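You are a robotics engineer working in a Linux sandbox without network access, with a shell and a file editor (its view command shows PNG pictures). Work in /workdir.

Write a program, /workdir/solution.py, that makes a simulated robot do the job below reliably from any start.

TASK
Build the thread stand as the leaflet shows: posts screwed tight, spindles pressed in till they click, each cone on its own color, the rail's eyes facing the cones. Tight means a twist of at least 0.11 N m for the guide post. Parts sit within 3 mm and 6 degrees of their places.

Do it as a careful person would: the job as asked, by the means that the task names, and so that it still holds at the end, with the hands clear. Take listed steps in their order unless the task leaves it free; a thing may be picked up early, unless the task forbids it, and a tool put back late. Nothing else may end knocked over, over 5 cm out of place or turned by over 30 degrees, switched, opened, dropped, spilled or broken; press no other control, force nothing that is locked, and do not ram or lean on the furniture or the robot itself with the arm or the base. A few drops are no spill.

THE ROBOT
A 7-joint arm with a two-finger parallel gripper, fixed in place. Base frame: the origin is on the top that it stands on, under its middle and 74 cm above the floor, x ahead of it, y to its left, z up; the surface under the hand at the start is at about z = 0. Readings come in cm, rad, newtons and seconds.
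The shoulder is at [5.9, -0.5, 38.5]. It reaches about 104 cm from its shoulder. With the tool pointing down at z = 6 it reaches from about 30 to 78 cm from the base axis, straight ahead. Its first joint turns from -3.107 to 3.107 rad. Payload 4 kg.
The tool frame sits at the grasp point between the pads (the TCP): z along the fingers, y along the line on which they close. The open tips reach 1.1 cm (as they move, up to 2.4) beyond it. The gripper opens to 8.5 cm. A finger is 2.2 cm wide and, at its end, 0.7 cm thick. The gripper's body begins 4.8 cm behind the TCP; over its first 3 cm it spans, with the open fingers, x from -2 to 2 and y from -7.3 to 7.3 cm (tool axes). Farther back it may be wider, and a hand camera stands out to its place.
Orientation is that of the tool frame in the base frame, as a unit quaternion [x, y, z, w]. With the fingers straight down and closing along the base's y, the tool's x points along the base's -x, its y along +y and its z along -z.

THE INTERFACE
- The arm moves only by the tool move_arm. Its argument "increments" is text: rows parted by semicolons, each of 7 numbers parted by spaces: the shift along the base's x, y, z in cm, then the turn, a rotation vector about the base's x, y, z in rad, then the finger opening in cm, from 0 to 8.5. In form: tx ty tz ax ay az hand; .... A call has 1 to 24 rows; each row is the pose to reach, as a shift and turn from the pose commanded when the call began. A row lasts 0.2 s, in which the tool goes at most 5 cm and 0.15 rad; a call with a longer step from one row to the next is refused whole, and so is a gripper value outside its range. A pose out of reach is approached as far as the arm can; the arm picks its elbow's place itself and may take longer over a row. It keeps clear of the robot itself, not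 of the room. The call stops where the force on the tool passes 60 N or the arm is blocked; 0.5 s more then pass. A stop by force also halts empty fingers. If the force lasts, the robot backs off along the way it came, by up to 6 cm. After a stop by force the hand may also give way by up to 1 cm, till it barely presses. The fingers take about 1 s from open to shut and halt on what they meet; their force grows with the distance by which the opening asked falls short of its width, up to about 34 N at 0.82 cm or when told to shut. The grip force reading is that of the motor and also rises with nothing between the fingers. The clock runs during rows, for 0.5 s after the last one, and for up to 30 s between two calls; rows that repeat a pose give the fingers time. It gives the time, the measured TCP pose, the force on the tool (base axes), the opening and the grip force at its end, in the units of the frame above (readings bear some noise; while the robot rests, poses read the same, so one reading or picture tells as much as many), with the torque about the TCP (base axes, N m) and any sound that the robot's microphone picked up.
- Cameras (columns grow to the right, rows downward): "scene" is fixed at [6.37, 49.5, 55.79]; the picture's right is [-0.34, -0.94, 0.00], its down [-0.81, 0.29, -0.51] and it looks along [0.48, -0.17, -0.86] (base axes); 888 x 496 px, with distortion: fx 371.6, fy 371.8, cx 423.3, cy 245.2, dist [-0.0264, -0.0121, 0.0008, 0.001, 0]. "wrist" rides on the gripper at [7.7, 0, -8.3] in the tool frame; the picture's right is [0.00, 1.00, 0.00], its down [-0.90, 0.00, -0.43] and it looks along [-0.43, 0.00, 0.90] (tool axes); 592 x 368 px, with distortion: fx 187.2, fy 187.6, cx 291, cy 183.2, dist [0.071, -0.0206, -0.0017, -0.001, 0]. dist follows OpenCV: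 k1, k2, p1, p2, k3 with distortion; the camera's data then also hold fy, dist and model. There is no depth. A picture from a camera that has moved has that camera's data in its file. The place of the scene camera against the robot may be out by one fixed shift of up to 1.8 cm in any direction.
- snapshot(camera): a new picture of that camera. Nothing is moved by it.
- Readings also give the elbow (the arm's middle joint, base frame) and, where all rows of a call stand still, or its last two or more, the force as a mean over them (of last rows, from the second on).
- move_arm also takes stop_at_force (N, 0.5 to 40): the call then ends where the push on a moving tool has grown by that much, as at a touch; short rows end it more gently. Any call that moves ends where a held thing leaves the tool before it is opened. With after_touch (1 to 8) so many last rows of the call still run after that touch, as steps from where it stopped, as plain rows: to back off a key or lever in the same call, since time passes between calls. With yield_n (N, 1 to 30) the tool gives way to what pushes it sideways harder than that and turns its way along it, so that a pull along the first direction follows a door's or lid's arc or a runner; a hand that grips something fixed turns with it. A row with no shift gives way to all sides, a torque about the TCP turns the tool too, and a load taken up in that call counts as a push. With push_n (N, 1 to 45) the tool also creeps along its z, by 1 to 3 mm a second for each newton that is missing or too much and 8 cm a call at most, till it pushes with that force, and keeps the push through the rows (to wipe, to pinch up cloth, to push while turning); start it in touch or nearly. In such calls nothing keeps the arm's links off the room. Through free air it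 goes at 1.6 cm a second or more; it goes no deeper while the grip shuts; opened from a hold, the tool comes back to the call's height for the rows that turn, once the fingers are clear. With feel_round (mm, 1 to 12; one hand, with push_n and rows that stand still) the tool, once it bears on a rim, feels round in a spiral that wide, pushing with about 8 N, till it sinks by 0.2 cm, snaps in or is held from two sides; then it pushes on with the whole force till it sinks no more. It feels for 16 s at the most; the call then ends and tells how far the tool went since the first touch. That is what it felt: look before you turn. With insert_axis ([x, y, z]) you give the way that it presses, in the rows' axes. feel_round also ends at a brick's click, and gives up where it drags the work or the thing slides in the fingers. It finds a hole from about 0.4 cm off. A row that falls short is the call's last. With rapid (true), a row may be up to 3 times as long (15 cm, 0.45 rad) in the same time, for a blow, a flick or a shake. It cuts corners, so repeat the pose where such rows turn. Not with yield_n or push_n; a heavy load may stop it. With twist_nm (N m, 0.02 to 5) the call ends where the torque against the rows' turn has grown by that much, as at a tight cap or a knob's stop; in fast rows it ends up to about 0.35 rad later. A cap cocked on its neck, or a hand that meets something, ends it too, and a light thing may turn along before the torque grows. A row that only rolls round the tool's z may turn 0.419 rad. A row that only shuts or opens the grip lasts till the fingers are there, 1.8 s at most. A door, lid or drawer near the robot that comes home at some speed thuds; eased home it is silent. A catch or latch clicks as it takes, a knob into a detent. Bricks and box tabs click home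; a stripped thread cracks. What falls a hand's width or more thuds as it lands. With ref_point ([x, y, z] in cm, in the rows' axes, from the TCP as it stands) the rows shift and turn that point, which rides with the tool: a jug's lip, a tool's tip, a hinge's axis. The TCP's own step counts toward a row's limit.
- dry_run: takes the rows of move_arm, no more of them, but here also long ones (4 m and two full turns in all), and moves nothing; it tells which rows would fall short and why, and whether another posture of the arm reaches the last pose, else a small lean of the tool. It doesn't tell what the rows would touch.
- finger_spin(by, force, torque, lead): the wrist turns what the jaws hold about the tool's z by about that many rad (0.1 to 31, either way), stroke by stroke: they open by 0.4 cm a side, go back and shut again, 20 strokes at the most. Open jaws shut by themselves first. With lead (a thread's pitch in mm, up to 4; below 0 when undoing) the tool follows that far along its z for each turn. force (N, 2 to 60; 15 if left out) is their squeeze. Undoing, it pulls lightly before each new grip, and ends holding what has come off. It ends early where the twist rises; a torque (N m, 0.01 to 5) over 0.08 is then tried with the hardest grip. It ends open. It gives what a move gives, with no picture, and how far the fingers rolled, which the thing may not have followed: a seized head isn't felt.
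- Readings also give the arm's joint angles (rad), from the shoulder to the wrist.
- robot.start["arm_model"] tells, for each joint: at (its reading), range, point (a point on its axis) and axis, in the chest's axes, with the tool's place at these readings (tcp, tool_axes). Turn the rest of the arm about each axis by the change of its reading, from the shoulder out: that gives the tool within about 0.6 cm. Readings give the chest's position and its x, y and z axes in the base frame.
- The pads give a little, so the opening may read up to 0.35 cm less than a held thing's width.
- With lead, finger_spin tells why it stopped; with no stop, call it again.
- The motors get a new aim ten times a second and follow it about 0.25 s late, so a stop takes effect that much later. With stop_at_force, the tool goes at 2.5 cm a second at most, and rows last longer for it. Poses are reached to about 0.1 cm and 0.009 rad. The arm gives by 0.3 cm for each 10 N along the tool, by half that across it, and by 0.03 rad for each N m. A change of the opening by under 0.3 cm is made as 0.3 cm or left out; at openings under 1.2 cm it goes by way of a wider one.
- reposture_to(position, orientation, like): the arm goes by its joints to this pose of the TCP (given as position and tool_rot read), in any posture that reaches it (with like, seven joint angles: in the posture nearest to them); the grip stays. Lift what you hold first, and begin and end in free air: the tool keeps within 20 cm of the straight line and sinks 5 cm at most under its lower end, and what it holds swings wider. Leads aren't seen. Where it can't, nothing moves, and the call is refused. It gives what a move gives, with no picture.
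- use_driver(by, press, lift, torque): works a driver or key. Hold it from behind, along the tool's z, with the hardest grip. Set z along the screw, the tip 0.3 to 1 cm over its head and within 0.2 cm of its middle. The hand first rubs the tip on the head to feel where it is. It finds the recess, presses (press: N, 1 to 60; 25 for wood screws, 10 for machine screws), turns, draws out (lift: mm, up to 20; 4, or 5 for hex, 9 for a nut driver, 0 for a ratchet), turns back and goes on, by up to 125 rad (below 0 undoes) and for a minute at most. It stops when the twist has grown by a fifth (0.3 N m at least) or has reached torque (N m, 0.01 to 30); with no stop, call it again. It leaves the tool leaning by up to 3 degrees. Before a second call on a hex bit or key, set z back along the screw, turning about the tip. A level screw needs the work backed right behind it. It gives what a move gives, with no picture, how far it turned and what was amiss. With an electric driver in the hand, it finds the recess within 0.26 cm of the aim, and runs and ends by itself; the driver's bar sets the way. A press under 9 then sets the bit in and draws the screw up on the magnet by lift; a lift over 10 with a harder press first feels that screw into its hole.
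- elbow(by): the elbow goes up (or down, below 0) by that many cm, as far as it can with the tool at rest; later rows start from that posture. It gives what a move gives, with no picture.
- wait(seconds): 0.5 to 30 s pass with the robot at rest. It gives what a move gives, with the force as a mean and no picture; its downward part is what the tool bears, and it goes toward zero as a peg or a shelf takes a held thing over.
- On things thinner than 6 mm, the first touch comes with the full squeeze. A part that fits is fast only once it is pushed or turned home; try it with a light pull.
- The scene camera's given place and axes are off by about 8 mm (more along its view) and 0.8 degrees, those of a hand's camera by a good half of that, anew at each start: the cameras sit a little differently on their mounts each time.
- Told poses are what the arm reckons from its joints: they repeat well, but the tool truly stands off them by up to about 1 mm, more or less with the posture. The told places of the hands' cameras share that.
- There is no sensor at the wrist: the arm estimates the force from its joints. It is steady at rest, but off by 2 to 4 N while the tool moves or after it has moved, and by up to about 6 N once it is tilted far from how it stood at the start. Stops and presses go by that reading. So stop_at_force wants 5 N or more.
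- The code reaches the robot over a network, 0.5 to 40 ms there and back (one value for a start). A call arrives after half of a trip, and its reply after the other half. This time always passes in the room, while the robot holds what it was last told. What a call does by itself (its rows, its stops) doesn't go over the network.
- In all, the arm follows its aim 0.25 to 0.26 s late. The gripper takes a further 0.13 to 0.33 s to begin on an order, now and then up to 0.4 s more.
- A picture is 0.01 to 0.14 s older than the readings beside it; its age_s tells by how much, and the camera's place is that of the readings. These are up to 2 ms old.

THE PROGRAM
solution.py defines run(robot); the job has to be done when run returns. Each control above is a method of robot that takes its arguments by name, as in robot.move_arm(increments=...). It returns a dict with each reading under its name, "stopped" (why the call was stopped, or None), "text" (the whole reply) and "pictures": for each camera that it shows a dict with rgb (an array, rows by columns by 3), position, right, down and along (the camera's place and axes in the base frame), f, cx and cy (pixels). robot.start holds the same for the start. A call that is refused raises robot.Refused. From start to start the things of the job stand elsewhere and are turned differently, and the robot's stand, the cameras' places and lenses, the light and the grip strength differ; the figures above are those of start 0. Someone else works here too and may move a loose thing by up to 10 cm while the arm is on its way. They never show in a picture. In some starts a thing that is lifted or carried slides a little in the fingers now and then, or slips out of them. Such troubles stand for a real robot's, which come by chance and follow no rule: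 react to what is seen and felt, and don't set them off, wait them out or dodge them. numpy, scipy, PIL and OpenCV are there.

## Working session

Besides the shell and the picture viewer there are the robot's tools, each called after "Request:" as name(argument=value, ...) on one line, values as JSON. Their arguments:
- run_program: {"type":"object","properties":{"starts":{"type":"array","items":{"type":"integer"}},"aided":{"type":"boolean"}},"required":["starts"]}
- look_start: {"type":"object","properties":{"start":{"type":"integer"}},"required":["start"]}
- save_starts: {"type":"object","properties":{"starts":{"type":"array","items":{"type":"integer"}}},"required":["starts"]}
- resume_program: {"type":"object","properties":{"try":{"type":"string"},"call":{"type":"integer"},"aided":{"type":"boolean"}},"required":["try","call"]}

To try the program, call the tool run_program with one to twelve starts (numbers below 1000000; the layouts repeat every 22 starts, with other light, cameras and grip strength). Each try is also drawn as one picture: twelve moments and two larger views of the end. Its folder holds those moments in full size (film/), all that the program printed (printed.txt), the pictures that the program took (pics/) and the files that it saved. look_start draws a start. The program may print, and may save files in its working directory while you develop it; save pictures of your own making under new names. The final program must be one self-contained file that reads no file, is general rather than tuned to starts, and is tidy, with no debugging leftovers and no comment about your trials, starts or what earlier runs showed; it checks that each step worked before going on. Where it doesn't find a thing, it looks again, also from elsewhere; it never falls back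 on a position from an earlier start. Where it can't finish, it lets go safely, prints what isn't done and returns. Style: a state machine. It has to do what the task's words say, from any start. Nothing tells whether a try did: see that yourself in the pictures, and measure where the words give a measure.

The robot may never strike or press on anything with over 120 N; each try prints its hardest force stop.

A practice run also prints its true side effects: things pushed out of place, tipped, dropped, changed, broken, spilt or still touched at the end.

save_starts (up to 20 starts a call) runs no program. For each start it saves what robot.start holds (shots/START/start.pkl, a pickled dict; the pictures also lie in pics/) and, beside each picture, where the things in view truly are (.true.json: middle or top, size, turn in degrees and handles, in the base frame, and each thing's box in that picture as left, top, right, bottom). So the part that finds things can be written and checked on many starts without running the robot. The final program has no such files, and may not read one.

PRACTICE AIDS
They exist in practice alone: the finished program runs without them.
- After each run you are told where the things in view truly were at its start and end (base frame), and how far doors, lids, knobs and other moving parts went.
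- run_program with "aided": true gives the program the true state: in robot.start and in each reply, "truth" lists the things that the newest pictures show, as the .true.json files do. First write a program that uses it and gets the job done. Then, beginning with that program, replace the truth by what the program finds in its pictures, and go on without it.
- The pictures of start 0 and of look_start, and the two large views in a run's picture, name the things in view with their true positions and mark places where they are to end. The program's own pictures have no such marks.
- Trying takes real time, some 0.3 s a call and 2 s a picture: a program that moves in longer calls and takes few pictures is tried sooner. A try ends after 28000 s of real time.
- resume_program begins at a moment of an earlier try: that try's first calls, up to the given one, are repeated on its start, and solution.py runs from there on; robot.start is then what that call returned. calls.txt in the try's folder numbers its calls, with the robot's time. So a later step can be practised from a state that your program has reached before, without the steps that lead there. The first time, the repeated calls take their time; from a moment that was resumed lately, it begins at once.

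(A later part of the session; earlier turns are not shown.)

```bash
cd /workdir; cat dev/lib.py; cat dev/patch.py; sed -n 55,70p runs/019_start7/calls.txt
```

```text
import sys,time,glob,pickle,json; sys.path.insert(0,'/workdir/dev')
for _f in sorted(glob.glob('/workdir/src/*.py')): exec(compile(open(_f).read(),_f,'exec'))
np.set_printoptions(suppress=True,precision=3,linewidth=200)
PAL=dict(mat=(120,130,150),wood=(230,190,130),carpet=(170,140,150),white=(255,255,255),pink=(255,0,200),yellow=(255,255,0),blue=(0,0,255),teal=(0,220,200),black=(0,0,0),brown=(110,50,0),red=(255,0,0))
def seg(v):
    im=sum(v.shares[k].astype(np.float32)[...,None]*PAL[k] for k in PAL)+np.maximum(1-sum(v.shares[k].astype(np.float32) for k in PAL),0)[...,None]*[0,255,0]
    im[v.hand>0]=im[v.hand>0]*.5+[0,60,0]; return im
def mont(f,ims,cols=3,sc=1):
    ims=[cv2.resize(np.clip(i,0,255).astype(np.uint8),None,fx=sc,fy=sc,interpolation=cv2.INTER_AREA if sc<1 else cv2.INTER_CUBIC) for i in ims]
    h=max(i.shape[0] for i in ims); w=max(i.shape[1] for i in ims); ims=[np.pad(i,((0,h-i.shape[0]),(0,w-i.shape[1]),(0,0))) for i in ims]
    while len(ims)%cols: ims.append(ims[0]*0)
    cv2.imwrite(f,np.vstack([np.hstack(ims[i:i+cols]) for i in range(0,len(ims),cols)])[:,:,::-1])
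def mkview(vv,mount=np.zeros(6)):
    l=vv['last']; return View(vv['pic'],mount,Pose(l['position'],Rotation.from_quat(l['tool_rot']).as_matrix()),l['grip_width'])
def truth_of(d):
    T={}
    for vv in d['views']+[d['start']]:
        for t in vv['truth']: T[t['name'],tuple(t['centre'])]=t
    return list(T.values())
def rgb(v): return v.light**(1/2.2)*255
def overlay(v,shape,pose,sc=4,pad=14,cover=None,floor=-9):
    pts=shape.edges(pose.local(v.pose.p))[0]; px,ok=v.project(pose(pts))
    if ok.sum()<3: return np.zeros((8,8,3))
    lo=np.maximum(px[ok].min(0)-pad,0).astype(int); hi=(px[ok].max(0)+pad).astype(int)
    im=cv2.resize(rgb(v)[lo[1]:hi[1],lo[0]:hi[0]],None,fx=sc,fy=sc,interpolation=cv2.INTER_CUBIC).clip(0,255).astype(np.uint8)
    for q in px[ok]: cv2.circle(im,tuple(((q-lo+.5)*sc).astype(int)),1,(0,255,0),-1)
    for q in v.find_edges(shape,pose,v.hand if cover is None else cover,2,floor)[1]: cv2.circle(im,tuple(((q-lo+.5)*sc).astype(int)),1,(255,0,0),-1)
    return im
def load_scene(s):
    from d0 import DS
    cal=pickle.load(open('/workdir/dev/cal.pkl','rb')); d=DS[s]
    S=Scene(); S.mount=cal[s][0]; S.base=level(cal[s][1],cal[s][2]); vs=[mkview(v,S.mount) for v in d['views']]
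    S.learn_colour(vs[:3]); [S.classify(v) for v in vs]
    S.mat,a=search_mat(vs[:4],S.base(np.r_[BOARD_MIDDLE,0])); S.bank=search_bank(vs,S.mat)
    return S,vs,truth_of(d)
def load_log(run):
    L=pickle.load(open(f'/workdir/runs/{run}/log.pkl','rb')); return L
def pose_of(r): return Pose(r['position'],Rotation.from_quat(r['tool_rot']).as_matrix())
def log_view(L,n,mount,cam='wrist'):
    p=dict(L[n][2]['pictures'][cam]); p['rgb']=cv2.imdecode(p['rgb'],1)
    k=n
    while not (isinstance(L[k][2],dict) and 'position' in L[k][2]): k-=1
    return View(p,mount,pose_of(L[k][2]),L[k][2]['grip_width']) if cam=='wrist' else View(p,np.zeros(6))
class Run:
    """pictures of a try, by call number"""
    def __init__(s,run):
        s.d=f'/workdir/runs/{run}'; s.calls={int(l.split()[0]):(float(l.split()[1]),l.split()[3]) for l in open(s.d+'/calls.txt') if l.split()[0].isdigit()}
        files=sorted(glob.glob(s.d+'/pics/*.png'),key=lambda f:int(f.split('/')[-1].split('_')[0]))[2:]
        s.files=dict(zip([n for n,c in s.calls.items() if c[1]=='snapshot'],files))
        s.start=int(run.split('start')[1]); s.L=None
        import os
        if os.path.exists(s.d+'/log.pkl'): s.L=pickle.load(open(s.d+'/log.pkl','rb')); st=s.L[0][2]
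        else: st=pickle.load(open(f'/workdir/shots/{s.start}/start.pkl','rb'))
        w=st['pictures']['wrist']; u,_,vt=np.linalg.svd(np.column_stack([w['right'],w['down'],w['along']]))
        s.cam=pose_of(st).inverse()@Pose(w['position'],u@vt); s.S=None
    def pic(s,n):
        p=json.load(open(s.files[n][:-4]+'.json')); p['rgb']=cv2.imread(s.files[n])[:,:,::-1]; return p
    def reply(s,n):
        while not (isinstance(s.L[n][2],dict) and 'position' in s.L[n][2]): n-=1
        return s.L[n][2]
    def view(s,n,opening=8.5):
        p=s.pic(n); u,_,vt=np.linalg.svd(np.column_stack([p['right'],p['down'],p['along']]))
        tool=Pose(p['position'],u@vt)@s.cam.inverse()
        if s.L: tool,opening=pose_of(s.reply(n)),s.reply(n)['grip_width']
        v=View(p,s.S.mount if s.S else np.zeros(6),tool,opening)
        if s.S and s.S.mat_colour is not None: s.S.classify(v)
        return v
    def near(s,t0,t1=None): return [n for n in s.files if t0<=s.calls[n][0]<=(t1 or t0+1)]
    def scene(s):
        import os
        S=s.S=Scene(); ns=[n for n in s.files if 'wrist' in s.files[n]][:10]; vs=[s.view(n) for n in ns]; f=s.d+'/scene.pkl'
        if os.path.exists(f):
            d=pickle.load(open(f,'rb')); S.mount,S.mat_colour=d['mount'],d['mc']; S.base,S.mat=Pose(*d['base']),Pose(*d['mat']); S.bank=Bank(S.mat,*d['bank'])
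            for p,q in zip(S.parts,d['parts']): p.pose=Pose(*q)
        else:
            S.base=search_base(vs[:1],vs[0].pose([0,0,40]),35)[0]; S.learn_colour(vs[:6]); [S.classify(v) for v in vs]
            S.mount,S.base,m=calibrate(vs,S.base); S.mat=search_mat(vs[:6],S.base([*BOARD_MIDDLE,0]))[0]; S.bank=search_bank(vs[:6],S.mat)
            for p in S.parts: S.search(p,vs[:6])
            pickle.dump(dict(mount=S.mount,mc=S.mat_colour,base=(S.base.p,S.base.R),mat=(S.mat.p,S.mat.R),bank=(S.bank.stations,S.bank.clear),parts=[(p.pose.p,p.pose.R) for p in S.parts]),open(f,'wb'))
        S.add_holder(S.posts); S.add_holder(S.spindles); S.surveyed=True
        return S
    def build(s,k):
        """puts the first k parts in their seats"""
        S=s.S
        for seat,p in list(zip(seats_of(S),[*S.posts,*S.spindles,*S.cones.values(),S.cushion,S.rail]))[:k]:
            z={POST:0,SPINDLE:-1.25}.get(p.shape,seat.home); pt=S.base([*seat.place,z])
            p.pose=rail_at(pt,S.base.yaw-np.pi/2) if p.shape is RAIL else Pose(pt); p.home=p.done=True
    def sheet(s,ns,f='/workdir/v/a.png',cols=3,sc=.72):
        ims=[]
        for n in ns:
            im=s.pic(n)['rgb'].copy(); cv2.putText(im,f'#{n} t={s.calls[n][0]:.0f}',(5,22),0,.7,(255,255,0),2); ims.append(im)
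        mont(f,ims,cols,sc)


# ================= DEV ONLY =================
import pickle as _pk, time as _tm
np.set_printoptions(suppress=True, precision=2, linewidth=200)
_LIMIT = 1300
_NM = {'post': 'guide post', 'spindle': 'cone spindle', 'cone': 'quilting cone', 'pincushion': 'round pincushion', 'rail': 'thread guide rail'}
class _Out(Exception): pass
class _Rec:
    def __init__(s, r):
        s.r = r; s.Refused = r.Refused; s.start = r.start; s.log = [('start', {}, s.slim(r.start))]; s.truth = []; s.n = 0; s.job = None; s.t = 0; s.real = {}; s.text = []
    def slim(s, d):
        d = dict(d)
        if d.get('pictures'): d['pictures'] = {k: {**v, 'rgb': None} for k, v in d['pictures'].items()}
        return d
    def __getattr__(s, name):
        def call(**kw):
            s.n += 1; t0 = _tm.time()
            if s.t > _LIMIT: raise _Out
            try: r = getattr(s.r, name)(**kw)
            except s.Refused as e:
                s.log.append((name, kw, str(e))); _say('   REFUSED', name, str(e)[:200]); raise
            s.real[name] = s.real.get(name, 0) + _tm.time() - t0
            s.log.append((name, kw, s.slim(r))); s.t = r.get('time_s') or s.t
            if name == 'snapshot': s.truth = r.get('truth') or []
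            elif name == 'dry_run':
                if 'fall short' in r['text']: _say(f'   #{s.n} dry', r['text'][:160])
            elif r['stopped'] or r.get('heard') or len(kw) > 1 or abs(r['contact_force'][2]) > 7 or name != 'move_arm':
                o = {k[:6]: v for k, v in kw.items() if k not in ('increments', 'insert_axis')}
                _say(f'   #{s.n}', name[:6], o, r['position'], 'F', r['contact_force'], 'w', r['grip_width'], (r['stopped'] or '')[:60], r.get('heard') or '', r.get('fingers rolled') or '')
            return r
        return call
_LINES = []; _print = print
def _say(*a): _LINES.append(' '.join(map(str, a)))
def print(*a): _say('!!', *a); _print(f'[{_REC[0].t:.0f}]', *a)
_REC = [None]
def _err(p):
    if p.pose is None: return 'none'
    c = p.middle + (p.pose.R[:, 0] * 1.05 if p.shape is RAIL else 0)
    T = [t for t in _REC[0].truth if t['name'] == _NM[p.name.split()[-1]]]
    tilt = np.arccos(np.clip(p.pose.axis[2], -1, 1)) / DEG
    if not T: return f'at {c} tilt {tilt:.1f}'
    t = min(T, key=lambda t: np.linalg.norm(c - t['centre']))
    return f"at {c} err {c - t['centre']} tilt {tilt:.1f}/{t.get('tilt')}" + (f" yaw {bearing(p.pose.axis) / DEG:.1f}/{t.get('yaw')}" if tilt > 45 else '')
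def _wrap(cls, name, after):
    f = getattr(cls, name)
    def g(*a, **k):
        r = f(*a, **k); after(r, *a, **k); return r
    g.__name__ = name; setattr(cls, name, g)
def _patch():
    depth = [0]
    for n in [n for n in vars(Job) if not n.startswith('_') and n not in ('run', 'height', 'find_parts', 'withdraw', 'measure_in_hand', 'look_round', 'seen_seated', 'locate')]:
        def mk(f, n):
            def g(s, *a):
                _say(f'== {n} #{_REC[0].n} t={_REC[0].t:.0f} {s.part.name if s.part else ""} q={np.round(s.arm.joints, 1)[2:]}'); return f(s, *a)
            g.__name__ = n; return g
        setattr(Job, n, mk(getattr(Job, n), n))
    f0 = Scene.search
    def srch(s, p, *a, **k):
        depth[0] += 1; r = f0(s, p, *a, **k); depth[0] -= 1; _say('   search', p.name, r, _err(p)); return r
    Scene.search = srch
    _wrap(Scene, 'measure', lambda r, s, p, v, rough=False: depth[0] or _say(f'   measure #{_REC[0].n} {p.name} q={r:.2f}', _err(p)))
    _wrap(Scene, 'measure_held', lambda r, s, p, t, v: _say(f'   held #{_REC[0].n} q={r:.2f} slid', t.local(p.middle) - _REC[0].job.arm.grip(UP * p.shape.length / 2), rotvec((t.inverse() @ p.pose).R @ _REC[0].job.arm.grip.R.T) / DEG, _err(p)))
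    def tb(r, s, v):
        T = [t for t in _REC[0].truth if 'base' in t['name']]
        _say('   base', r, s.base.p, f'{s.base.yaw / DEG:.2f}', T and s.base([*BOARD_MIDDLE, -.7]) - T[0]['centre'])
    _wrap(Scene, 'track_base', tb)
    _wrap(Scene, 'is_missing', lambda r, s, p, v: r and _say('   missing', p.name, _err(p)))
    _wrap(Job, 'calibrate_closely', lambda r, s: tb(list(map(float, np.round(s.scene.mount, 4))), s.scene, 0))
    _wrap(Job, 'make_plan', lambda r, s: _say(f'   plan roll {s.arm.roll(s.plan.pick) / DEG:.0f} tilt {tilt_of(s.plan.pick) / DEG:.0f} hold {s.plan.grip.inverse().p}', s.plan.goal and f'-> seated {s.plan.seated} {s.plan.goal.p} roll {s.arm.roll(s.plan.goal @ s.plan.grip.inverse()) / DEG:.0f} tilt {tilt_of(s.plan.goal @ s.plan.grip.inverse()) / DEG:.0f}'))
    _wrap(Job, 'sink', lambda r, s: _say(f'   sunk -> {r.__name__} h={s.height():.2f} off', s.scene.base.local(s.part.pose.p)[:2] - s.seat.place))
    _wrap(Job, 'seen_seated', lambda r, s: _say(f'   seated {r} off', (s.scene.base.local(s.part.middle)[:2] - s.seat.place).round(2)))
    _wrap(Job, 'accept', lambda r, s: _print(f'{s.part.name.split()[0][:5]}@{_REC[0].t:.0f}', end=' '))
def run(robot):
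    if _REC[0] is None: _patch()
    rec = _REC[0] = _Rec(robot); job = rec.job = Job(rec); t0 = _tm.time(); del _LINES[:]
    try: job.run()
    except _Out: _print('OUT OF TIME')
    finally:
        if type(robot).__name__ != 'World':
            _pk.dump(rec.log, open('log.pkl', 'wb')); open('trace.txt', 'w').write('\n'.join(_LINES))
        _print(f'real {_tm.time() - t0:.0f}s cpu {_tm.process_time():.0f}s calls {rec.n} robot {rec.t:.0f}', {k: int(v) for k, v in rec.real.items()})
55 217.6 s move_arm
56 220.3 s move_arm
57 221.8 s move_arm
58 223.0 s move_arm
59 223.1 s dry_run
60 228.2 s move_arm
61 228.3 s dry_run
62 230.8 s move_arm
63 230.8 s snapshot
64 233.8 s move_arm
65 235.1 s move_arm
66 236.9 s move_arm
67 236.9 s dry_run
68 239.6 s move_arm
69 241.9 s move_arm
70 241.9 s snapshot
```

```bash
cd /workdir; cat src/10_geometry.py src/20_shapes.py
```

```text
"""Builds the thread stand: posts, spindles, cones, pincushion, rail.

Lengths are in cm, angles in rad, forces in N, all in the robot's base frame.
"""
import re
from itertools import islice

import cv2
import numpy as np
from scipy.ndimage import gaussian_filter1d, minimum_filter1d
from scipy.optimize import least_squares
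from scipy.spatial.transform import Rotation

# ---------------------------------------------------------------- geometry

UP = np.array([0.0, 0.0, 1.0])
DEG = np.pi / 180


def unit(v):
    return v / (np.linalg.norm(v, axis=-1, keepdims=True) + 1e-12)


def wrap(angle):
    return (angle + np.pi) % (2 * np.pi) - np.pi


def rot(vector):
    return cv2.Rodrigues(np.asarray(vector, float))[0]


def rotvec(matrix):
    return Rotation.from_matrix(matrix).as_rotvec()


def heading(angle):
    return np.array([np.cos(angle), np.sin(angle), 0.0])


def bearing(vector):
    return np.arctan2(vector[1], vector[0])


def angle_between(a, b):
    return np.arccos(np.clip(unit(a) @ unit(b), -1, 1))


def swing(a, b):
    """The shortest rotation that takes direction a to direction b."""
    return rot(unit(np.cross(a, b) + [1e-9, 0, 0]) * angle_between(a, b))


def at_height(point, z):
    return np.array([point[0], point[1], z])


def circle(x, y, z, radius, count):
    """Points on a level circle, and its tangents there."""
    t = np.linspace(0, 2 * np.pi, count, endpoint=False)
    return (np.c_[x + radius * np.cos(t), y + radius * np.sin(t), z + 0 * t],
            np.c_[-np.sin(t), np.cos(t), 0 * t])


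def grid(*axes):
    return np.stack(np.meshgrid(*axes, indexing="ij"), -1).reshape(-1, len(axes))


class Pose:
    def __init__(self, p, R=np.eye(3)):
        self.p, self.R = np.array(p, float), np.array(R, float)

    def __call__(self, points):
        return np.asarray(points, float) @ self.R.T + self.p

    def __matmul__(self, other):
        return Pose(self(other.p), self.R @ other.R)

    def local(self, points):
        return (np.asarray(points, float) - self.p) @ self.R

    def inverse(self):
        return Pose(-self.p @ self.R, self.R.T)

    def shifted(self, shift):
        return Pose(self.p + shift, self.R)

    def nudged(self, step):
        """Shifted by step[:3] and turned by step[3:], both in its own axes."""
        return Pose(self(step[:3]), self.R @ rot(step[3:6]))

    @property
    def axis(self):
        return self.R[:, 2]

    @property
    def yaw(self):
        return bearing(self.R[:, 0])


def level(point, yaw=0.0):
    return Pose(point, rot(yaw * UP))


# ---------------------------------------------------------------- the things

MAT_TOP, HOLDER_TOP, BASE_TOP = 1.3, 2.7, 3.9
MAT_HALF = np.array([44.0, 19.0])  # its y points to the robot's side
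LEAFLET_TOP, LEAFLET_LEAN = 27.0, 66 * DEG
# The base's frame: origin in the yellow ring, x toward the brass ring, y toward the studs.
BOARD_MIDDLE, BOARD_HALF = np.array([3.3, 2.5]), np.array([16.5, 6.5])
RINGS = {"pink": (-8.21, 0.0), "yellow": (0.0, 0.0), "blue": (8.21, 0.0)}
RING_RADII = (2.1, 3.5)
STUDS = ((-10.21, 7.02), (10.21, 7.02))
STUD_HEIGHT, THREAD = 1.2, 0.4  # the thread takes a post down the last of the way
BRASS_RING, BRASS_RADIUS, BRASS_HEIGHT = (16.15, 0.5), 2.75, 0.8


class Block:
    """A convex solid, given by its faces' normals and offsets in a frame."""

    def __init__(self, pose, normals, offsets):
        self.pose, self.normals, self.offsets = pose, np.array(normals, float), np.array(offsets, float)

    @classmethod
    def between(cls, pose, low, high):
        return cls(pose, np.vstack([np.eye(3), -np.eye(3)]), np.r_[high, -np.array(low)])

    def distance(self, points):
        return (self.pose.local(points) @ self.normals.T - self.offsets).max(-1)


class Bank:
    """Everything beyond the clear table on the robot's side of the mat: it rises as the leaflet leans."""

    def __init__(self, mat, stations, clear):
        self.mat, self.stations, self.clear = mat, stations, clear

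    def distance(self, points):
        q = self.mat.local(points)
        front = MAT_HALF[1] + np.interp(q[..., 0], self.stations, self.clear)
        return np.maximum((front - q[..., 1]) * np.sin(LEAFLET_LEAN) + points[..., 2] * np.cos(LEAFLET_LEAN),
                          points[..., 2] - LEAFLET_TOP)


class Lathe:
    """A round part along its z.

    The profile lists (height, radius, material above), where "any" is any colour but the part's own and a "shaded"
    stretch is seldom seen; body is the span of heights in the part's own colours; marks are circles that show on it:
    (height, radius, way out as radial and axial, material within).
    """

    def __init__(self, profile, body, marks=()):
        self.h, self.r = np.array([row[:2] for row in profile], float).T
        self.h += 1e-4 * np.arange(len(profile))
        self.materials = [row[2] for row in profile]
        self.length = self.h[-1]
        self.body, self.marks = body, marks
        self.colours = sorted(set(self.materials) - {"any", "shaded"})
        h, r, rows = np.r_[0, self.h, self.length], np.r_[0, self.r, 0], []
        for i, material in enumerate([self.materials[0], *self.materials]):
            rise, flare = h[i + 1] - h[i], r[i + 1] - r[i]
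            width = np.hypot(rise, flare)
            turns = np.array([-50, 0, 50] if rise > 2 * abs(flare) else [-135, -45, 45, 135]) * DEG
            steps = min(int(np.ceil(width / 0.9)), 10)
            for t, turn in grid((np.arange(steps) + 0.5) / steps, turns):
                radius = r[i] + t * flare
                rows.append(((h[i] + t * rise, radius, turn, rise / width, -flare / width,
                              radius * width / steps * (turns[1] - turns[0])), material))
        self.patches, self.patch_materials = map(np.array, zip(*rows))

    def radius(self, h):
        return np.interp(h, self.h, self.r)

    def distance(self, points):
        rho, h = np.hypot(points[..., 0], points[..., 1])[..., None], points[..., 2:]
        nearest = np.clip(h, self.h[:-1], self.h[1:])
        return np.hypot(np.maximum(rho - self.radius(nearest), 0), h - nearest).min(-1)

    def pieces(self):
        """Point sets whose hulls make up the part."""
        rims = [circle(0, 0, h, r, 14)[0] for h, r in zip(self.h, self.r)]
        return [np.vstack(pair) for pair in zip(rims, rims[1:])]

    def balls(self):
        """Rows of x, y, z, radius that fill the part."""
        if self.r.max() < 1:
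            h = np.linspace(self.r[0], self.length - self.r[-1], 12)
            return np.c_[0 * h, 0 * h, h, self.radius(h)]
        rims = [circle(0, 0, h, self.radius(h) - 0.5, 10)[0] for h in np.linspace(0.5, self.length - 0.6, 4)]
        return np.c_[np.vstack(rims), np.full(40, 0.5)]

    def hides(self, points, directions):
        steps = np.geomspace(0.12, self.length, 22)[:, None, None]
        q = points + steps * directions
        within = (q[..., 2] > 0) & (q[..., 2] < self.length)
        return (within & (np.hypot(q[..., 0], q[..., 1]) < self.radius(q[..., 2]) - 0.015)).any(0)

    def edges(self, eye):
        """Edge points seen from the eye: (points, tangents, ways out, material within)."""
        rows = []
        rho, phi = np.hypot(*eye[:2]), bearing(eye)
        for i, material in enumerate(self.materials[:-1]):
            rise, flare = self.h[i + 1] - self.h[i], self.r[i + 1] - self.r[i]
            cosine = (self.r[i] + flare / rise * (eye[2] - self.h[i])) / (rho + 1e-9)
            if rise > 0.5 and abs(cosine) < 1:
                for side in (-1, 1):
                    out = heading(phi + side * np.arccos(cosine))
                    for t in np.linspace(0.1, 0.9, int(3 + 1.5 * rise)):
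                        rows.append((out * (self.r[i] + t * flare) + UP * (self.h[i] + t * rise),
                                     out * flare + UP * rise, out, material))
        for i, (h, r) in enumerate(zip(self.h, self.r)):
            lean = UP * np.sign(h - self.length / 2) * 0.7
            material = self.materials[min(i, len(self.h) - 2)]
            rows += [(p, t, np.cross(t, UP) + lean, material) for p, t in zip(*circle(0, 0, h, r, 28))]
        outline = len(rows)
        for h, r, radial, axial, material in self.marks:
            rows += [(p, t, radial * np.cross(t, UP) + axial * UP, material) for p, t in zip(*circle(0, 0, h, r, 20))
                     if (h, material) != (self.h[-1].round(1), "vivid") or (eye - p) @ np.cross(t, UP) < 1]
        points, tangents, outs, materials = map(np.array, zip(*rows))
        to_eye = unit(eye - points)
        keep = ~self.hides(points, to_eye)
        keep[:outline] &= ~self.hides(points, -to_eye)[:outline]
        return points[keep], tangents[keep], outs[keep], materials[keep]


class Bar(Lathe):
    """The rail: z along it, x toward its eyes, y along its two holes. Its colour is judged on the rod within it."""

    half, holes, eyes = np.array([1.2, 0.65]), (1.4, 21.8), (3.39, 11.6, 19.81)

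    def __init__(self):
        super().__init__([(0, 0.6, "teal"), (23.2, 0.6, "teal")], body=(0, 23.2))
        self.block = Block.between(Pose([0, 0, 0]), [*-self.half, 0], [*self.half, self.length])
        self.hole_centres = np.outer(self.holes, UP)

    def radius(self, h):
        return np.full_like(h, self.half[0], float)

    def distance(self, points):
        eyes = [np.linalg.norm(points - [2.3, 0, h], axis=-1) - 1.0 for h in self.eyes]
        return np.min([self.block.distance(points), *eyes], 0)

    def pieces(self):
        return [grid(self.half[0] * np.array([-1, 1]), self.half[1] * np.array([-1, 1]), [h, h + self.length / 4])
                for h in np.arange(4) * self.length / 4]

    def balls(self):
        centres = np.vstack([grid([-0.55, 0.55], [0], np.linspace(0.65, self.length - 0.65, 16)),
                             grid([2.5], [0], self.eyes)])
        return np.c_[centres, np.full(len(centres), 0.65)]

    def edges(self, eye):
        axes, half = np.eye(3), np.r_[self.half, self.length / 2]
        middle, rows = UP * half[2], []
        for a, b, along in ((0, 1, 2), (0, 2, 1), (1, 2, 0)):
            for sa, sb in grid([-1, 1], [-1, 1]):
                corner = middle + sa * half[a] * axes[a] + sb * half[b] * axes[b]
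                if (sa * (eye - corner)[a] > 0) != (sb * (eye - corner)[b] > 0):
                    rows += [(corner + t * half[along] * axes[along], axes[along], sa * axes[a] + sb * axes[b], "teal")
                             for t in np.linspace(-0.85, 0.85, 30 if along == 2 else 6)]
        face = np.sign(eye[1]) * half[1]
        for h in self.holes:
            for p, t in zip(*circle(0, 0, 0, 0.45, 12)):
                rows.append(([p[0], face, h + p[1]], [t[0], 0, t[1]], [-p[0], 0, -p[1]], "any"))
        for h, radius in grid(self.eyes, [0.48, 0.72]):
            if np.linalg.norm(eye - [2.6, 0, h]) < 16:
                for p, t in zip(*circle(0, 0, 0, radius, 14)):
                    out = np.sign(radius - 0.6) * np.array([p[0], 0, p[1]])
                    rows.append(([2.6 + p[0], 0, h + p[1]], [t[0], 0, t[1]], out, "warm"))
        return tuple(map(np.array, zip(*rows)))


class Board:
    """The base's markings, as edges to measure it by."""

    def edges(self, eye):
        rows = []
        for colour, (x, y) in RINGS.items():
            for radius, side in zip(RING_RADII, (-1, 1)):
                rows += [(p, t, side * np.cross(t, UP), colour) for p, t in zip(*circle(x, y, 0, radius, 36))]
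        for a in (0, 1):
            for side in (-1, 1):
                out, along = side * np.eye(3)[a], np.eye(3)[1 - a]
                edge = np.r_[BOARD_MIDDLE, 0] + out * BOARD_HALF[a]
                if (eye - edge) @ out < -0.5:
                    rows += [(edge + t * BOARD_HALF[1 - a] * along, along, out, "wood")
                             for t in np.linspace(-0.9, 0.9, int(2 * BOARD_HALF[1 - a]))]
        return tuple(map(np.array, zip(*rows)))


def cone_shape(colour):
    return Lathe([(0, 2.68, "any"), (0.3, 2.68, "shaded"), (0.3, 2.38, "shaded"), (0.76, 2.58, colour), (7.96, 2.05, colour),
                  (8.39, 1.8, colour), (8.69, 0.95, "any"), (9.4, 0.95, "any")], body=(0.76, 8.0),
                 marks=[(9.4, 0.64, -1, 0, "light"), (9.4, 0.95, -1, 0, "vivid"), (8.71, 0.95, -1, 1, "vivid"),
                        (0, 1.05, -1, 0, "light"), (0.76, 2.58, 0.3, -1, "vivid")])


POST = Lathe([(0, 0.9, "any"), (1.6, 0.9, "brown"), (14.5, 0.9, "brown"), (14.5, 0.4, "any"), (15.85, 0.4, "any"),
              (16, 0.25, "any")], body=(1.6, 14.5), marks=[(1.6, 0.9, 0.3, -1, "brown")])
SPINDLE = Lathe([(0, 0.28, "black"), (0.15, 0.4, "black"), (1.3, 0.4, "black"), (1.3, 0.8, "black"),
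                 (3.2, 0.8, "black"), (3.4, 0.5, "black"), (8.05, 0.5, "black"), (8.3, 0.3, "black")], body=(0, 8.3))
CUSHION = Lathe([(0, 2.19, "brown"), (2.0, 2.19, "shaded"), (2.0, 1.9, "red"), (2.7, 2.12, "red"), (3.15, 2.05, "red"),
                 (3.6, 1.7, "red"), (3.95, 1.15, "red"), (4.1, 0.3, "red")], body=(0, 4.1),
                marks=[(2.03, 1.91, 1, -0.5, "light")])
RAIL, BOARD = Bar(), Board()
PALM = Block.between(Pose([0, 0, 0]), [-2, -7.3, -12], [2, 7.3, -4.8])  # in the tool's frame


def fingertip(opening):
    """How far the fingertips reach beyond the TCP."""
    return 2.4 - 0.093 * max(opening / 2 - 0.5, 0) ** 2


def hand_pieces(opening):
    """Point sets, in the tool's frame, whose hulls cover the hand in the wrist camera's picture."""
    y, z = opening / 2, fingertip(opening)
    pieces = [grid([-2, 2.1], [-2, 2], [-7, -4.9])]
    for side in ([1, 1, 1], [1, -1, 1]):
        pad = grid([-1.1, 1.1], [y, y + 0.75], [z - 3.8, z])
        back = np.vstack([grid([-0.8, 0.8], [y + 0.7], [z - 0.5]), grid([-0.8, 0.8], [y + 0.5, y + 1.5], [z - 3.8])])
        joint = np.vstack([grid([-2, 2], [y, y + 1.3], [z - 3.9]), grid([-2, 2], [y - 0.2, y + 3.2], [z - 5.2])])
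        pieces += [side * pad, side * back, side * np.vstack([joint, grid([-2, 2], [1.0, 6.5], [-8.0])])]
    return pieces


def hand_balls(opening):
    """Rows of x, y, z, radius that fill the hand and the wrist, in the tool's frame."""
    y, z = opening / 2, fingertip(opening)
    half = [(x, y + 0.38, z - back, 0.42) for x in (-0.7, 0, 0.7) for back in (0.4, 1.2, 2.2)]
    half += [(x, y + 0.8, z - 3.2, 0.8) for x in (-0.5, 0.5)]
    half += [(x, y + out, z - 5.0, 1.1) for x in (-1, 1) for out in (0.8, 2.2)]
    half += [(x, (y + 2.2 + 5.6) / 2 + 0.3, (z - 5.0 - 7.5) / 2, 1.3) for x in (-0.8, 0.8)]
    half += [(x, 5.4 + 0.15 * y, -7.8, 1.4) for x in (-0.7, 0.7)]
    body = [(0, 0, -10.5, 4.3), (0, 0, -14, 4.5), (0, 0, -18, 5), (0, 0, -22, 5), (0, 0, -26.5, 5.2), (0, 0, -31, 6),
            (5, 0, -10.5, 2.3), (8.2, -1.2, -9.8, 2.1), (8.2, 1.2, -9.8, 2.1),
            (5.5, -2.5, -18, 3), (5.5, 2.5, -18, 3)]
    return np.vstack([half, np.array(half) * [1, -1, 1, 1], body])
```

```bash
cd /workdir; cat src/30_vision.py
```

```text
# ---------------------------------------------------------------- pictures

# Mean and spread of log(red/green), log(blue/green) and log(brightness), all relative to the mat.
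MATERIALS = {
    "mat": ((0.0, 0.0, -0.03), (0.055, 0.065, 0.24)),
    "wood": ((0.16, -0.28, 0.15), (0.08, 0.09, 0.24)),
    "shaded wood": ((0.18, -0.26, -0.3), (0.035, 0.05, 0.25)),
    "carpet": ((0.14, -0.10, 0.0), (0.05, 0.06, 0.25)),
    "white": ((0.04, -0.11, 0.42), (0.06, 0.07, 0.16)),
    "pink": ((0.74, 0.32, -0.15), (0.20, 0.13, 0.45)),
    "yellow": ((0.13, -0.82, 0.0), (0.10, 0.22, 0.40)),
    "blue": ((-0.33, 0.33, -0.35), (0.11, 0.12, 0.45)),
    "teal": ((-0.46, -0.03, -0.05), (0.13, 0.08, 0.45)),
    "black": ((0.04, -0.08, -1.0), (0.07, 0.09, 0.32)),
    "brown": ((0.27, -0.27, -0.6), (0.08, 0.09, 0.3)),
    "red": ((0.42, -0.17, -0.05), (0.11, 0.10, 0.30)),
}
CAMOUFLAGED, HIDDEN = 1, 2  # in a cover: pixels that show a part's colour anyway; pixels with something in the way


def look_up(image, pixels):
    """The image's values at pixel positions of any array shape."""
    rows, columns = pixels[..., 1].round().astype(int), pixels[..., 0].round().astype(int)
    return image[rows.clip(0, image.shape[0] - 1), columns.clip(0, image.shape[1] - 1)]


class View:
    """One picture with its camera. The mount is the camera's true place relative to the told one."""

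    def __init__(self, picture, mount, tool=None, opening=None):
        rgb = picture["rgb"].astype(np.float32)
        self.light, self.size = (rgb / 255) ** 2.2, np.array(rgb.shape[1::-1])
        u, _, vt = np.linalg.svd(np.column_stack([picture["right"], picture["down"], picture["along"]]))
        self.told = Pose(picture["position"], u @ vt)
        self.focal = np.array([picture["f"], picture.get("fy", picture["f"])])
        self.centre = np.array([picture["cx"], picture["cy"]])
        self.distortion = np.array(picture.get("dist", np.zeros(5)))[:4]
        self.tool, self.opening = tool, opening
        logs = np.log(cv2.GaussianBlur(rgb, (0, 0), 0.6) + 10)
        self.colour = np.dstack([logs[..., 0] - logs[..., 1], logs[..., 2] - logs[..., 1], logs.mean(-1)])
        self.shares = {}
        self.remount(mount)

    def remount(self, mount):
        self.pose = self.told.nudged(mount)
        self.hand = HIDDEN * self.paint([self.tool(piece) for piece in hand_pieces(self.opening)] if self.tool else [], 2)

    def project(self, points, pose=None):
        """Pixel positions of points, and whether they lie in the picture."""
        q = (pose or self.pose).local(points).astype(points.dtype)
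        x, y = np.moveaxis(q[..., :2] / np.maximum(q[..., 2:], 0.05), -1, 0)
        k1, k2, p1, p2 = self.distortion
        r = np.minimum(x * x + y * y, 3.3)
        gain = 1 + k1 * r + k2 * r * r
        pixels = self.centre + self.focal * np.stack([x * gain + 2 * p1 * x * y + p2 * (r + 2 * x * x),
                                                      y * gain + 2 * p2 * x * y + p1 * (r + 2 * y * y)], -1)
        return pixels, (r < 3.3) & ((pixels > 3) & (pixels < self.size - 4)).all(-1)

    def paint(self, pieces, margin):
        """A mask of the hulls of these point sets."""
        mask = np.zeros(self.size[::-1], np.uint8)
        for piece in pieces:
            ahead = piece[self.pose.local(piece)[:, 2] > 0.3]
            if len(ahead) > 2:
                pixels = self.project(ahead)[0].clip(-3000, 3000)
                cv2.fillConvexPoly(mask, cv2.convexHull(pixels.round().astype(np.int32)), 1)
        return cv2.dilate(mask, np.ones((2 * margin + 1,) * 2, np.uint8))

    def cover(self, parts, camouflage=()):
        """A mask of what the hand and these parts hide, and of some camouflaged patches."""
        hidden = HIDDEN * self.paint([part.pose(piece) for part in parts for piece in part.shape.pieces()], 1)
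        return np.max([self.hand, hidden, CAMOUFLAGED * self.paint(camouflage, 2)], 0)

    def sample(self, image, points, cover=None):
        """The image's values at points, and whether these are in plain sight."""
        pixels, inside = self.project(points)
        return look_up(image, pixels), inside & (look_up(self.hand if cover is None else cover, pixels) == 0)

    def classify(self, mat_colour):
        """Works out each pixel's share of every material."""
        colour = self.colour - np.float32(mat_colour)
        odds = np.array([np.exp(-0.5 * (((colour - np.float32(mean)) / np.float32(spread)) ** 2).sum(-1).clip(0, 60))
                         for mean, spread in MATERIALS.values()])
        self.shares = dict(zip(MATERIALS, odds / (odds.sum(0) + 1e-7)))
        self.shares["wood"] += self.shares.pop("shaded wood")
        self.shares["red"] = cv2.morphologyEx(self.shares["red"], cv2.MORPH_CLOSE, np.ones((7, 7)))
        self.shares.update(vivid=self.share(RINGS), light=1.5 * colour[..., 2], warm=2 * (colour[..., 0] - colour[..., 1]))

    def share(self, materials):
        return np.minimum(sum(self.shares[m] for m in materials), 1)

    def find_edges(self, shape, pose, cover, reach, floor=-np.inf):
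        """Looks for a shape's edges within reach (pixels) of where the pose puts them.

        Gives the edge points in the shape's frame, the pixels found, their normals, and how many were in sight.
        """
        points, tangents, outs, materials = shape.edges(pose.local(self.pose.p))
        pixels, keep = self.project(pose(points))
        along = unit(self.project(pose(points + 0.01 * unit(tangents)))[0] - pixels)
        normals = along[:, ::-1] * [1, -1]
        normals *= np.sign(((self.project(pose(points + 0.01 * outs))[0] - pixels) * normals).sum(-1))[:, None]
        steps = np.arange(-reach - 2, reach + 2.01, 0.25)
        lines = pixels[:, None] + steps[:, None] * normals[:, None]
        free = look_up(cover, lines) < np.where(np.isin(materials, [*RINGS, "brown"]), CAMOUFLAGED, HIDDEN)[:, None]
        keep &= free[:, np.abs(steps) <= 2].all(-1) & (pose(points)[:, 2] > floor)
        if not keep.any():
            return points[keep], pixels[keep], normals[keep], 0
        points, pixels, normals, materials, lines, free = (a[keep] for a in (points, pixels, normals, materials, lines, free))
        profiles = cv2.remap(self.light, lines.astype(np.float32), None, cv2.INTER_LINEAR, borderMode=cv2.BORDER_REPLICATE)
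        slope = np.linalg.norm(gaussian_filter1d(profiles, 3, axis=1, order=1, mode="nearest"), axis=-1)
        slope *= 460 / (profiles.mean((1, 2))[:, None] + 0.01) ** 0.55
        weight = np.ones_like(slope)
        for material in set(materials) & set(self.shares):
            rows = materials == material
            share = look_up(self.shares[material], lines[rows])
            weight[rows] = (-14 * gaussian_filter1d(share, 5, axis=1, order=1, mode="nearest")).clip(0.03, 1)
        weight *= (np.abs(steps) <= reach) * np.exp(-0.5 * (steps / reach) ** 2) * free
        peak = np.zeros_like(slope, bool)
        peak[:, 1:-1] = (slope[:, 1:-1] >= slope[:, :-2]) & (slope[:, 1:-1] > slope[:, 2:])
        merit = slope * weight * peak
        rows, best = np.arange(len(points)), merit.argmax(1).clip(1, len(steps) - 2)
        before, top, after = (slope[rows, best + k] for k in (-1, 0, 1))
        offset = steps[best] + 0.125 * ((before - after) / (before - 2 * top + after - 1e-9)).clip(-1, 1)
        found = (top > 4) & (merit[rows, best] > 1.2)
        return points[found], (pixels + offset[:, None] * normals)[found], normals[found], len(points)


class Freedom:
    """The ways a pose may be off: spreads of shift and turn along the axes of a frame, about its origin."""

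    def __init__(self, frame, spreads):
        self.frame, self.spreads = frame, np.array(spreads, float)

    def apply(self, pose, amounts):
        return self.frame.nudged(amounts * self.spreads) @ self.frame.inverse() @ pose


def fit_edges(shape, pose, freedom, views, covers, reaches=(5, 3, 2), floor=-np.inf):
    """The pose that lays a shape's edges on the pictures', and the share of edges in sight that it meets."""
    amounts, met = np.zeros(6), 0.0
    for reach in reaches:
        found = [view.find_edges(shape, freedom.apply(pose, amounts), cover, reach, floor)
                 for view, cover in zip(views, covers)]

        def misses(trial):
            moved = freedom.apply(pose, trial)
            return np.concatenate([((view.project(moved(points))[0] - pixels) * normals).sum(-1)
                                   for view, (points, pixels, normals, _) in zip(views, found)])

        counts = [len(f[0]) for f in found]
        if sum(counts) < 8:
            return pose, 0.0
        trust = np.repeat([100 / max(n, 25) for n in counts], counts)
        for _ in range(5):
            miss = misses(amounts)
            slopes = np.column_stack([(misses(amounts + 0.01 * e) - miss) / 0.01 for e in np.eye(6)])
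            weights = trust / (1 + (miss / (0.25 * reach)) ** 2)
            amounts = amounts - np.linalg.solve(slopes.T @ (weights[:, None] * slopes) + np.eye(6),
                                                slopes.T @ (weights * miss) + amounts)
        met = (np.abs(misses(amounts)) < 0.8).sum() / sum(f[3] for f in found)
    return freedom.apply(pose, amounts), met


def likeness(shape, origins, axes, views, covers, floor=-np.inf):
    """For many poses of a part: how well each patch shows its material, less what shows of it where it should not.

    Also gives how much of the part is in sight, summed over the views.
    """
    origins, axes = np.float32(origins)[:, None], np.float32(axes)[:, None]
    h, r, turn, out, rise, area = np.float32(shape.patches.T)
    low, high = shape.body
    stations = np.float32(np.r_[np.linspace(low + 0.3, high - 0.3, 6), low, high])
    widths = np.float32(shape.radius(np.clip(stations, low + 0.01, high - 0.01)))[:, None]
    hit, weight, stray, margin = np.zeros((4, len(origins)))
    for view, cover in zip(views, covers):
        eye, own = np.float32(view.pose.p), view.share(shape.colours)
        across = unit(np.cross(axes, eye - origins))
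        radial = np.cos(turn)[:, None] * np.cross(across, axes) + np.sin(turn)[:, None] * across
        points = origins + h[:, None] * axes + r[:, None] * radial
        facing = ((out[:, None] * radial + rise[:, None] * axes) * unit(eye - points)).sum(-1)
        facing = area * (facing - 0.15).clip(0) * (points[..., 2] > floor)
        facing /= facing.sum(-1, keepdims=True) + 1e-6
        for material in set(shape.patch_materials) - {"shaded"}:
            which = shape.patch_materials == material
            pixels, inside = view.project(points[:, which])
            values = look_up(own if material == "any" else view.shares[material], pixels)
            seen = inside * facing[:, which] * np.float32([1, 0.35, 0])[look_up(cover, pixels)]
            if material == "any":
                stray, margin = stray + (values * seen).sum(-1), margin + seen.sum(-1)
            else:
                hit, weight = hit + (values * seen).sum(-1), weight + seen.sum(-1)
        middles = origins + stations[:, None] * axes
        gaps = 0.2 + 0.01 * np.linalg.norm(eye - middles, axis=-1, keepdims=True)
        to_eye = unit(eye - middles)
        lengthwise = np.cross(across, to_eye)
        beyond = lengthwise * (widths * np.abs((to_eye * axes).sum(-1, keepdims=True)) + gaps)
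        ends = []
        for side in (1, -1):
            rims = middles + side * beyond
            farthest = (side * unit(rims - eye) * lengthwise[:, 3:4]).sum(-1).argmax(1)
            ends.append(rims[np.arange(len(rims)), farthest, None])
        sides = [(middles + side * (widths + gaps) * across)[:, :6] for side in (-1, 1)]
        pixels, inside = view.project(np.hstack(sides + ends))
        state = look_up(cover, pixels)
        seen = inside * (state < HIDDEN) * np.r_[[0.05] * 12, 0.2, 0.2] * (middles[:, [*range(6), *range(8)], 2] > floor)
        stray, margin = stray + (look_up(own, pixels) * seen * (state == 0)).sum(-1), margin + seen.sum(-1)
    return hit / (weight + 0.1) - stray / (margin + 0.05), weight


def improve_likeness(shape, pose, freedom, views, covers, floor=-np.inf):
    """The pose of best likeness nearby, by drawing poses ever closer round the best ones."""
    draws = np.random.default_rng(0)
    mean, spread = np.zeros(6), np.ones(6)
    origin, axis = freedom.frame.local(pose.p), pose.axis @ freedom.frame.R
    for _ in range(6):
        amounts = np.vstack([mean, mean + spread * draws.standard_normal((250, 6))])
        steps = amounts * freedom.spreads
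        turns = Rotation.from_rotvec(steps[:, 3:])
        merit = likeness(shape, freedom.frame(turns.apply(origin) + steps[:, :3]), turns.apply(axis) @ freedom.frame.R.T,
                         views, covers, floor)[0] - 0.01 * (amounts ** 2).sum(-1)
        best = amounts[np.argsort(-merit)[:20]]
        mean, spread = best.mean(0), best.std(0) + 0.03
    return freedom.apply(pose, mean)


def floor_plan(views, images, frame, half, step):
    """What the views agree on over a level rectangle (rows along its x), NaN where none sees it."""
    xs, ys = (np.arange(-h, h + 1e-6, step) for h in half)
    points = frame(grid(xs, ys, [0])).reshape(len(xs), len(ys), 3)
    layers = []
    for view, image in zip(views, images):
        values, seen = view.sample(image, points)
        layers.append(np.where(seen[..., None], values.reshape(*seen.shape, -1), np.nan))
    return np.ma.median(np.ma.masked_invalid(layers), axis=0).filled(np.nan).astype(np.float32)


def match_pattern(plan, frame, pattern, corner, step, yaws):
    """The pose at which a pattern, whose first cell lies at corner, best matches a square floor plan."""
    pivot, best = (len(plan) - 1) / 2, (frame, 0.0)
    for yaw in yaws:
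        turned = cv2.warpAffine(plan, cv2.getRotationMatrix2D((pivot, pivot), -yaw / DEG, 1), plan.shape[1::-1],
                                borderMode=cv2.BORDER_REPLICATE)
        _, alike, _, (column, row) = cv2.minMaxLoc(cv2.matchTemplate(turned, pattern, cv2.TM_CCOEFF_NORMED))
        if alike > best[1]:
            offset = (np.array([row, column]) - pivot) * step - corner
            best = frame @ level([0, 0, 0], yaw) @ Pose([*offset, 0]), alike
    return best


def search_base(views, middle, radius):
    """The base's likeliest pose within a radius, by its pattern of colours, and how alike it is."""
    step, frame = 0.5, level(at_height(middle, BASE_TOP))
    plan = floor_plan(views, [view.colour[..., :2] for view in views], frame, [radius + 18] * 2, step)
    if np.isnan(plan).all():
        return frame, 0.0
    plan = np.where(np.isnan(plan), np.nanmedian(plan, (0, 1)), plan)
    xs, ys = (np.arange(m - h - 1, m + h + 1.01, step) for m, h in zip(BOARD_MIDDLE, BOARD_HALF))
    cells = grid(xs, ys)
    pattern = np.zeros((len(cells), 2), np.float32)
    pattern[(np.abs(cells - BOARD_MIDDLE) < BOARD_HALF).all(-1)] = MATERIALS["wood"][0][:2]
    for colour, centre in RINGS.items():
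        rho = np.linalg.norm(cells - centre, axis=-1)
        pattern[(rho > RING_RADII[0]) & (rho < RING_RADII[1])] = MATERIALS[colour][0][:2]
    pattern = cv2.GaussianBlur(pattern.reshape(len(xs), len(ys), 2), (0, 0), 0.8)
    return match_pattern(plan, frame, pattern, cells[0], step, np.arange(0, 360, 4) * DEG)


def search_mat(views, middle):
    """The mat's pose, with its y toward the robot, and how alike it is."""
    step, frame = 0.5, level(at_height(middle, MAT_TOP))
    plan = floor_plan(views, [view.share(["mat"]) for view in views], frame, [62, 62], step)
    xs, ys = (np.arange(-h - 3, h + 3.01, step) for h in MAT_HALF)
    cells = grid(xs, ys)
    pattern = (np.abs(cells) < MAT_HALF).all(-1).reshape(len(xs), len(ys)).astype(np.float32)
    plan = np.nan_to_num(plan[..., 0], nan=0.3)
    rough = match_pattern(plan, frame, pattern, cells[0], step, np.arange(0, 180, 4) * DEG)[0]
    mat, alike = match_pattern(plan, frame, pattern, cells[0], step, rough.yaw + np.arange(-3, 3.1, 0.5) * DEG)
    return level(mat.p, mat.yaw + (np.pi if mat.local([0, 0, 0])[1] < 0 else 0)), alike


def search_bank(views, mat):
    """How far the table is seen to be clear on the robot's side of the mat."""
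    depth, length = 16, MAT_HALF[0] + 12
    frame = mat @ Pose([0, MAT_HALF[1] + 1 + depth / 2, -MAT_TOP])
    plan = floor_plan(views, [view.share(["wood", "red"]) for view in views], frame, [length, depth / 2], 1.0)
    blocked = ~(cv2.blur(np.nan_to_num(plan[..., 0]), (1, 3)) > 0.4)
    blocked[:, -1] = True
    return Bank(mat, np.arange(-length, length + 0.5), minimum_filter1d(blocked.argmax(1), 9))


def calibrate(views, base):
    """The wrist camera's mount and the base's pose that agree best in all views, and the usual miss in pixels."""
    spreads = np.array([0.5, 0.5, 0.5, 0.01, 0.01, 0.01, 2, 2, 0.03, 0.1])
    x = np.zeros(10)

    def base_at(y):
        return base.nudged(np.r_[y[6:9] * spreads[6:9], 0, 0, y[9] * spreads[9]])

    for reach in (12, 8, 5, 3, 2, 2):
        found = [view.find_edges(BOARD, base_at(x), view.hand, reach) for view in views]

        def misses(y):
            return np.concatenate([((view.project(base_at(y)(points), view.told.nudged(y[:6] * spreads[:6]))[0] - pixels)
                                    * normals).sum(-1) for view, (points, pixels, normals, _) in zip(views, found)] + [0.3 * y])

        x = least_squares(misses, x, loss="cauchy", f_scale=0.2 * reach, max_nfev=12).x
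        for view in views:
            view.remount(x[:6] * spreads[:6])
    return x[:6] * spreads[:6], base_at(x), np.median(np.abs(misses(x)))
```

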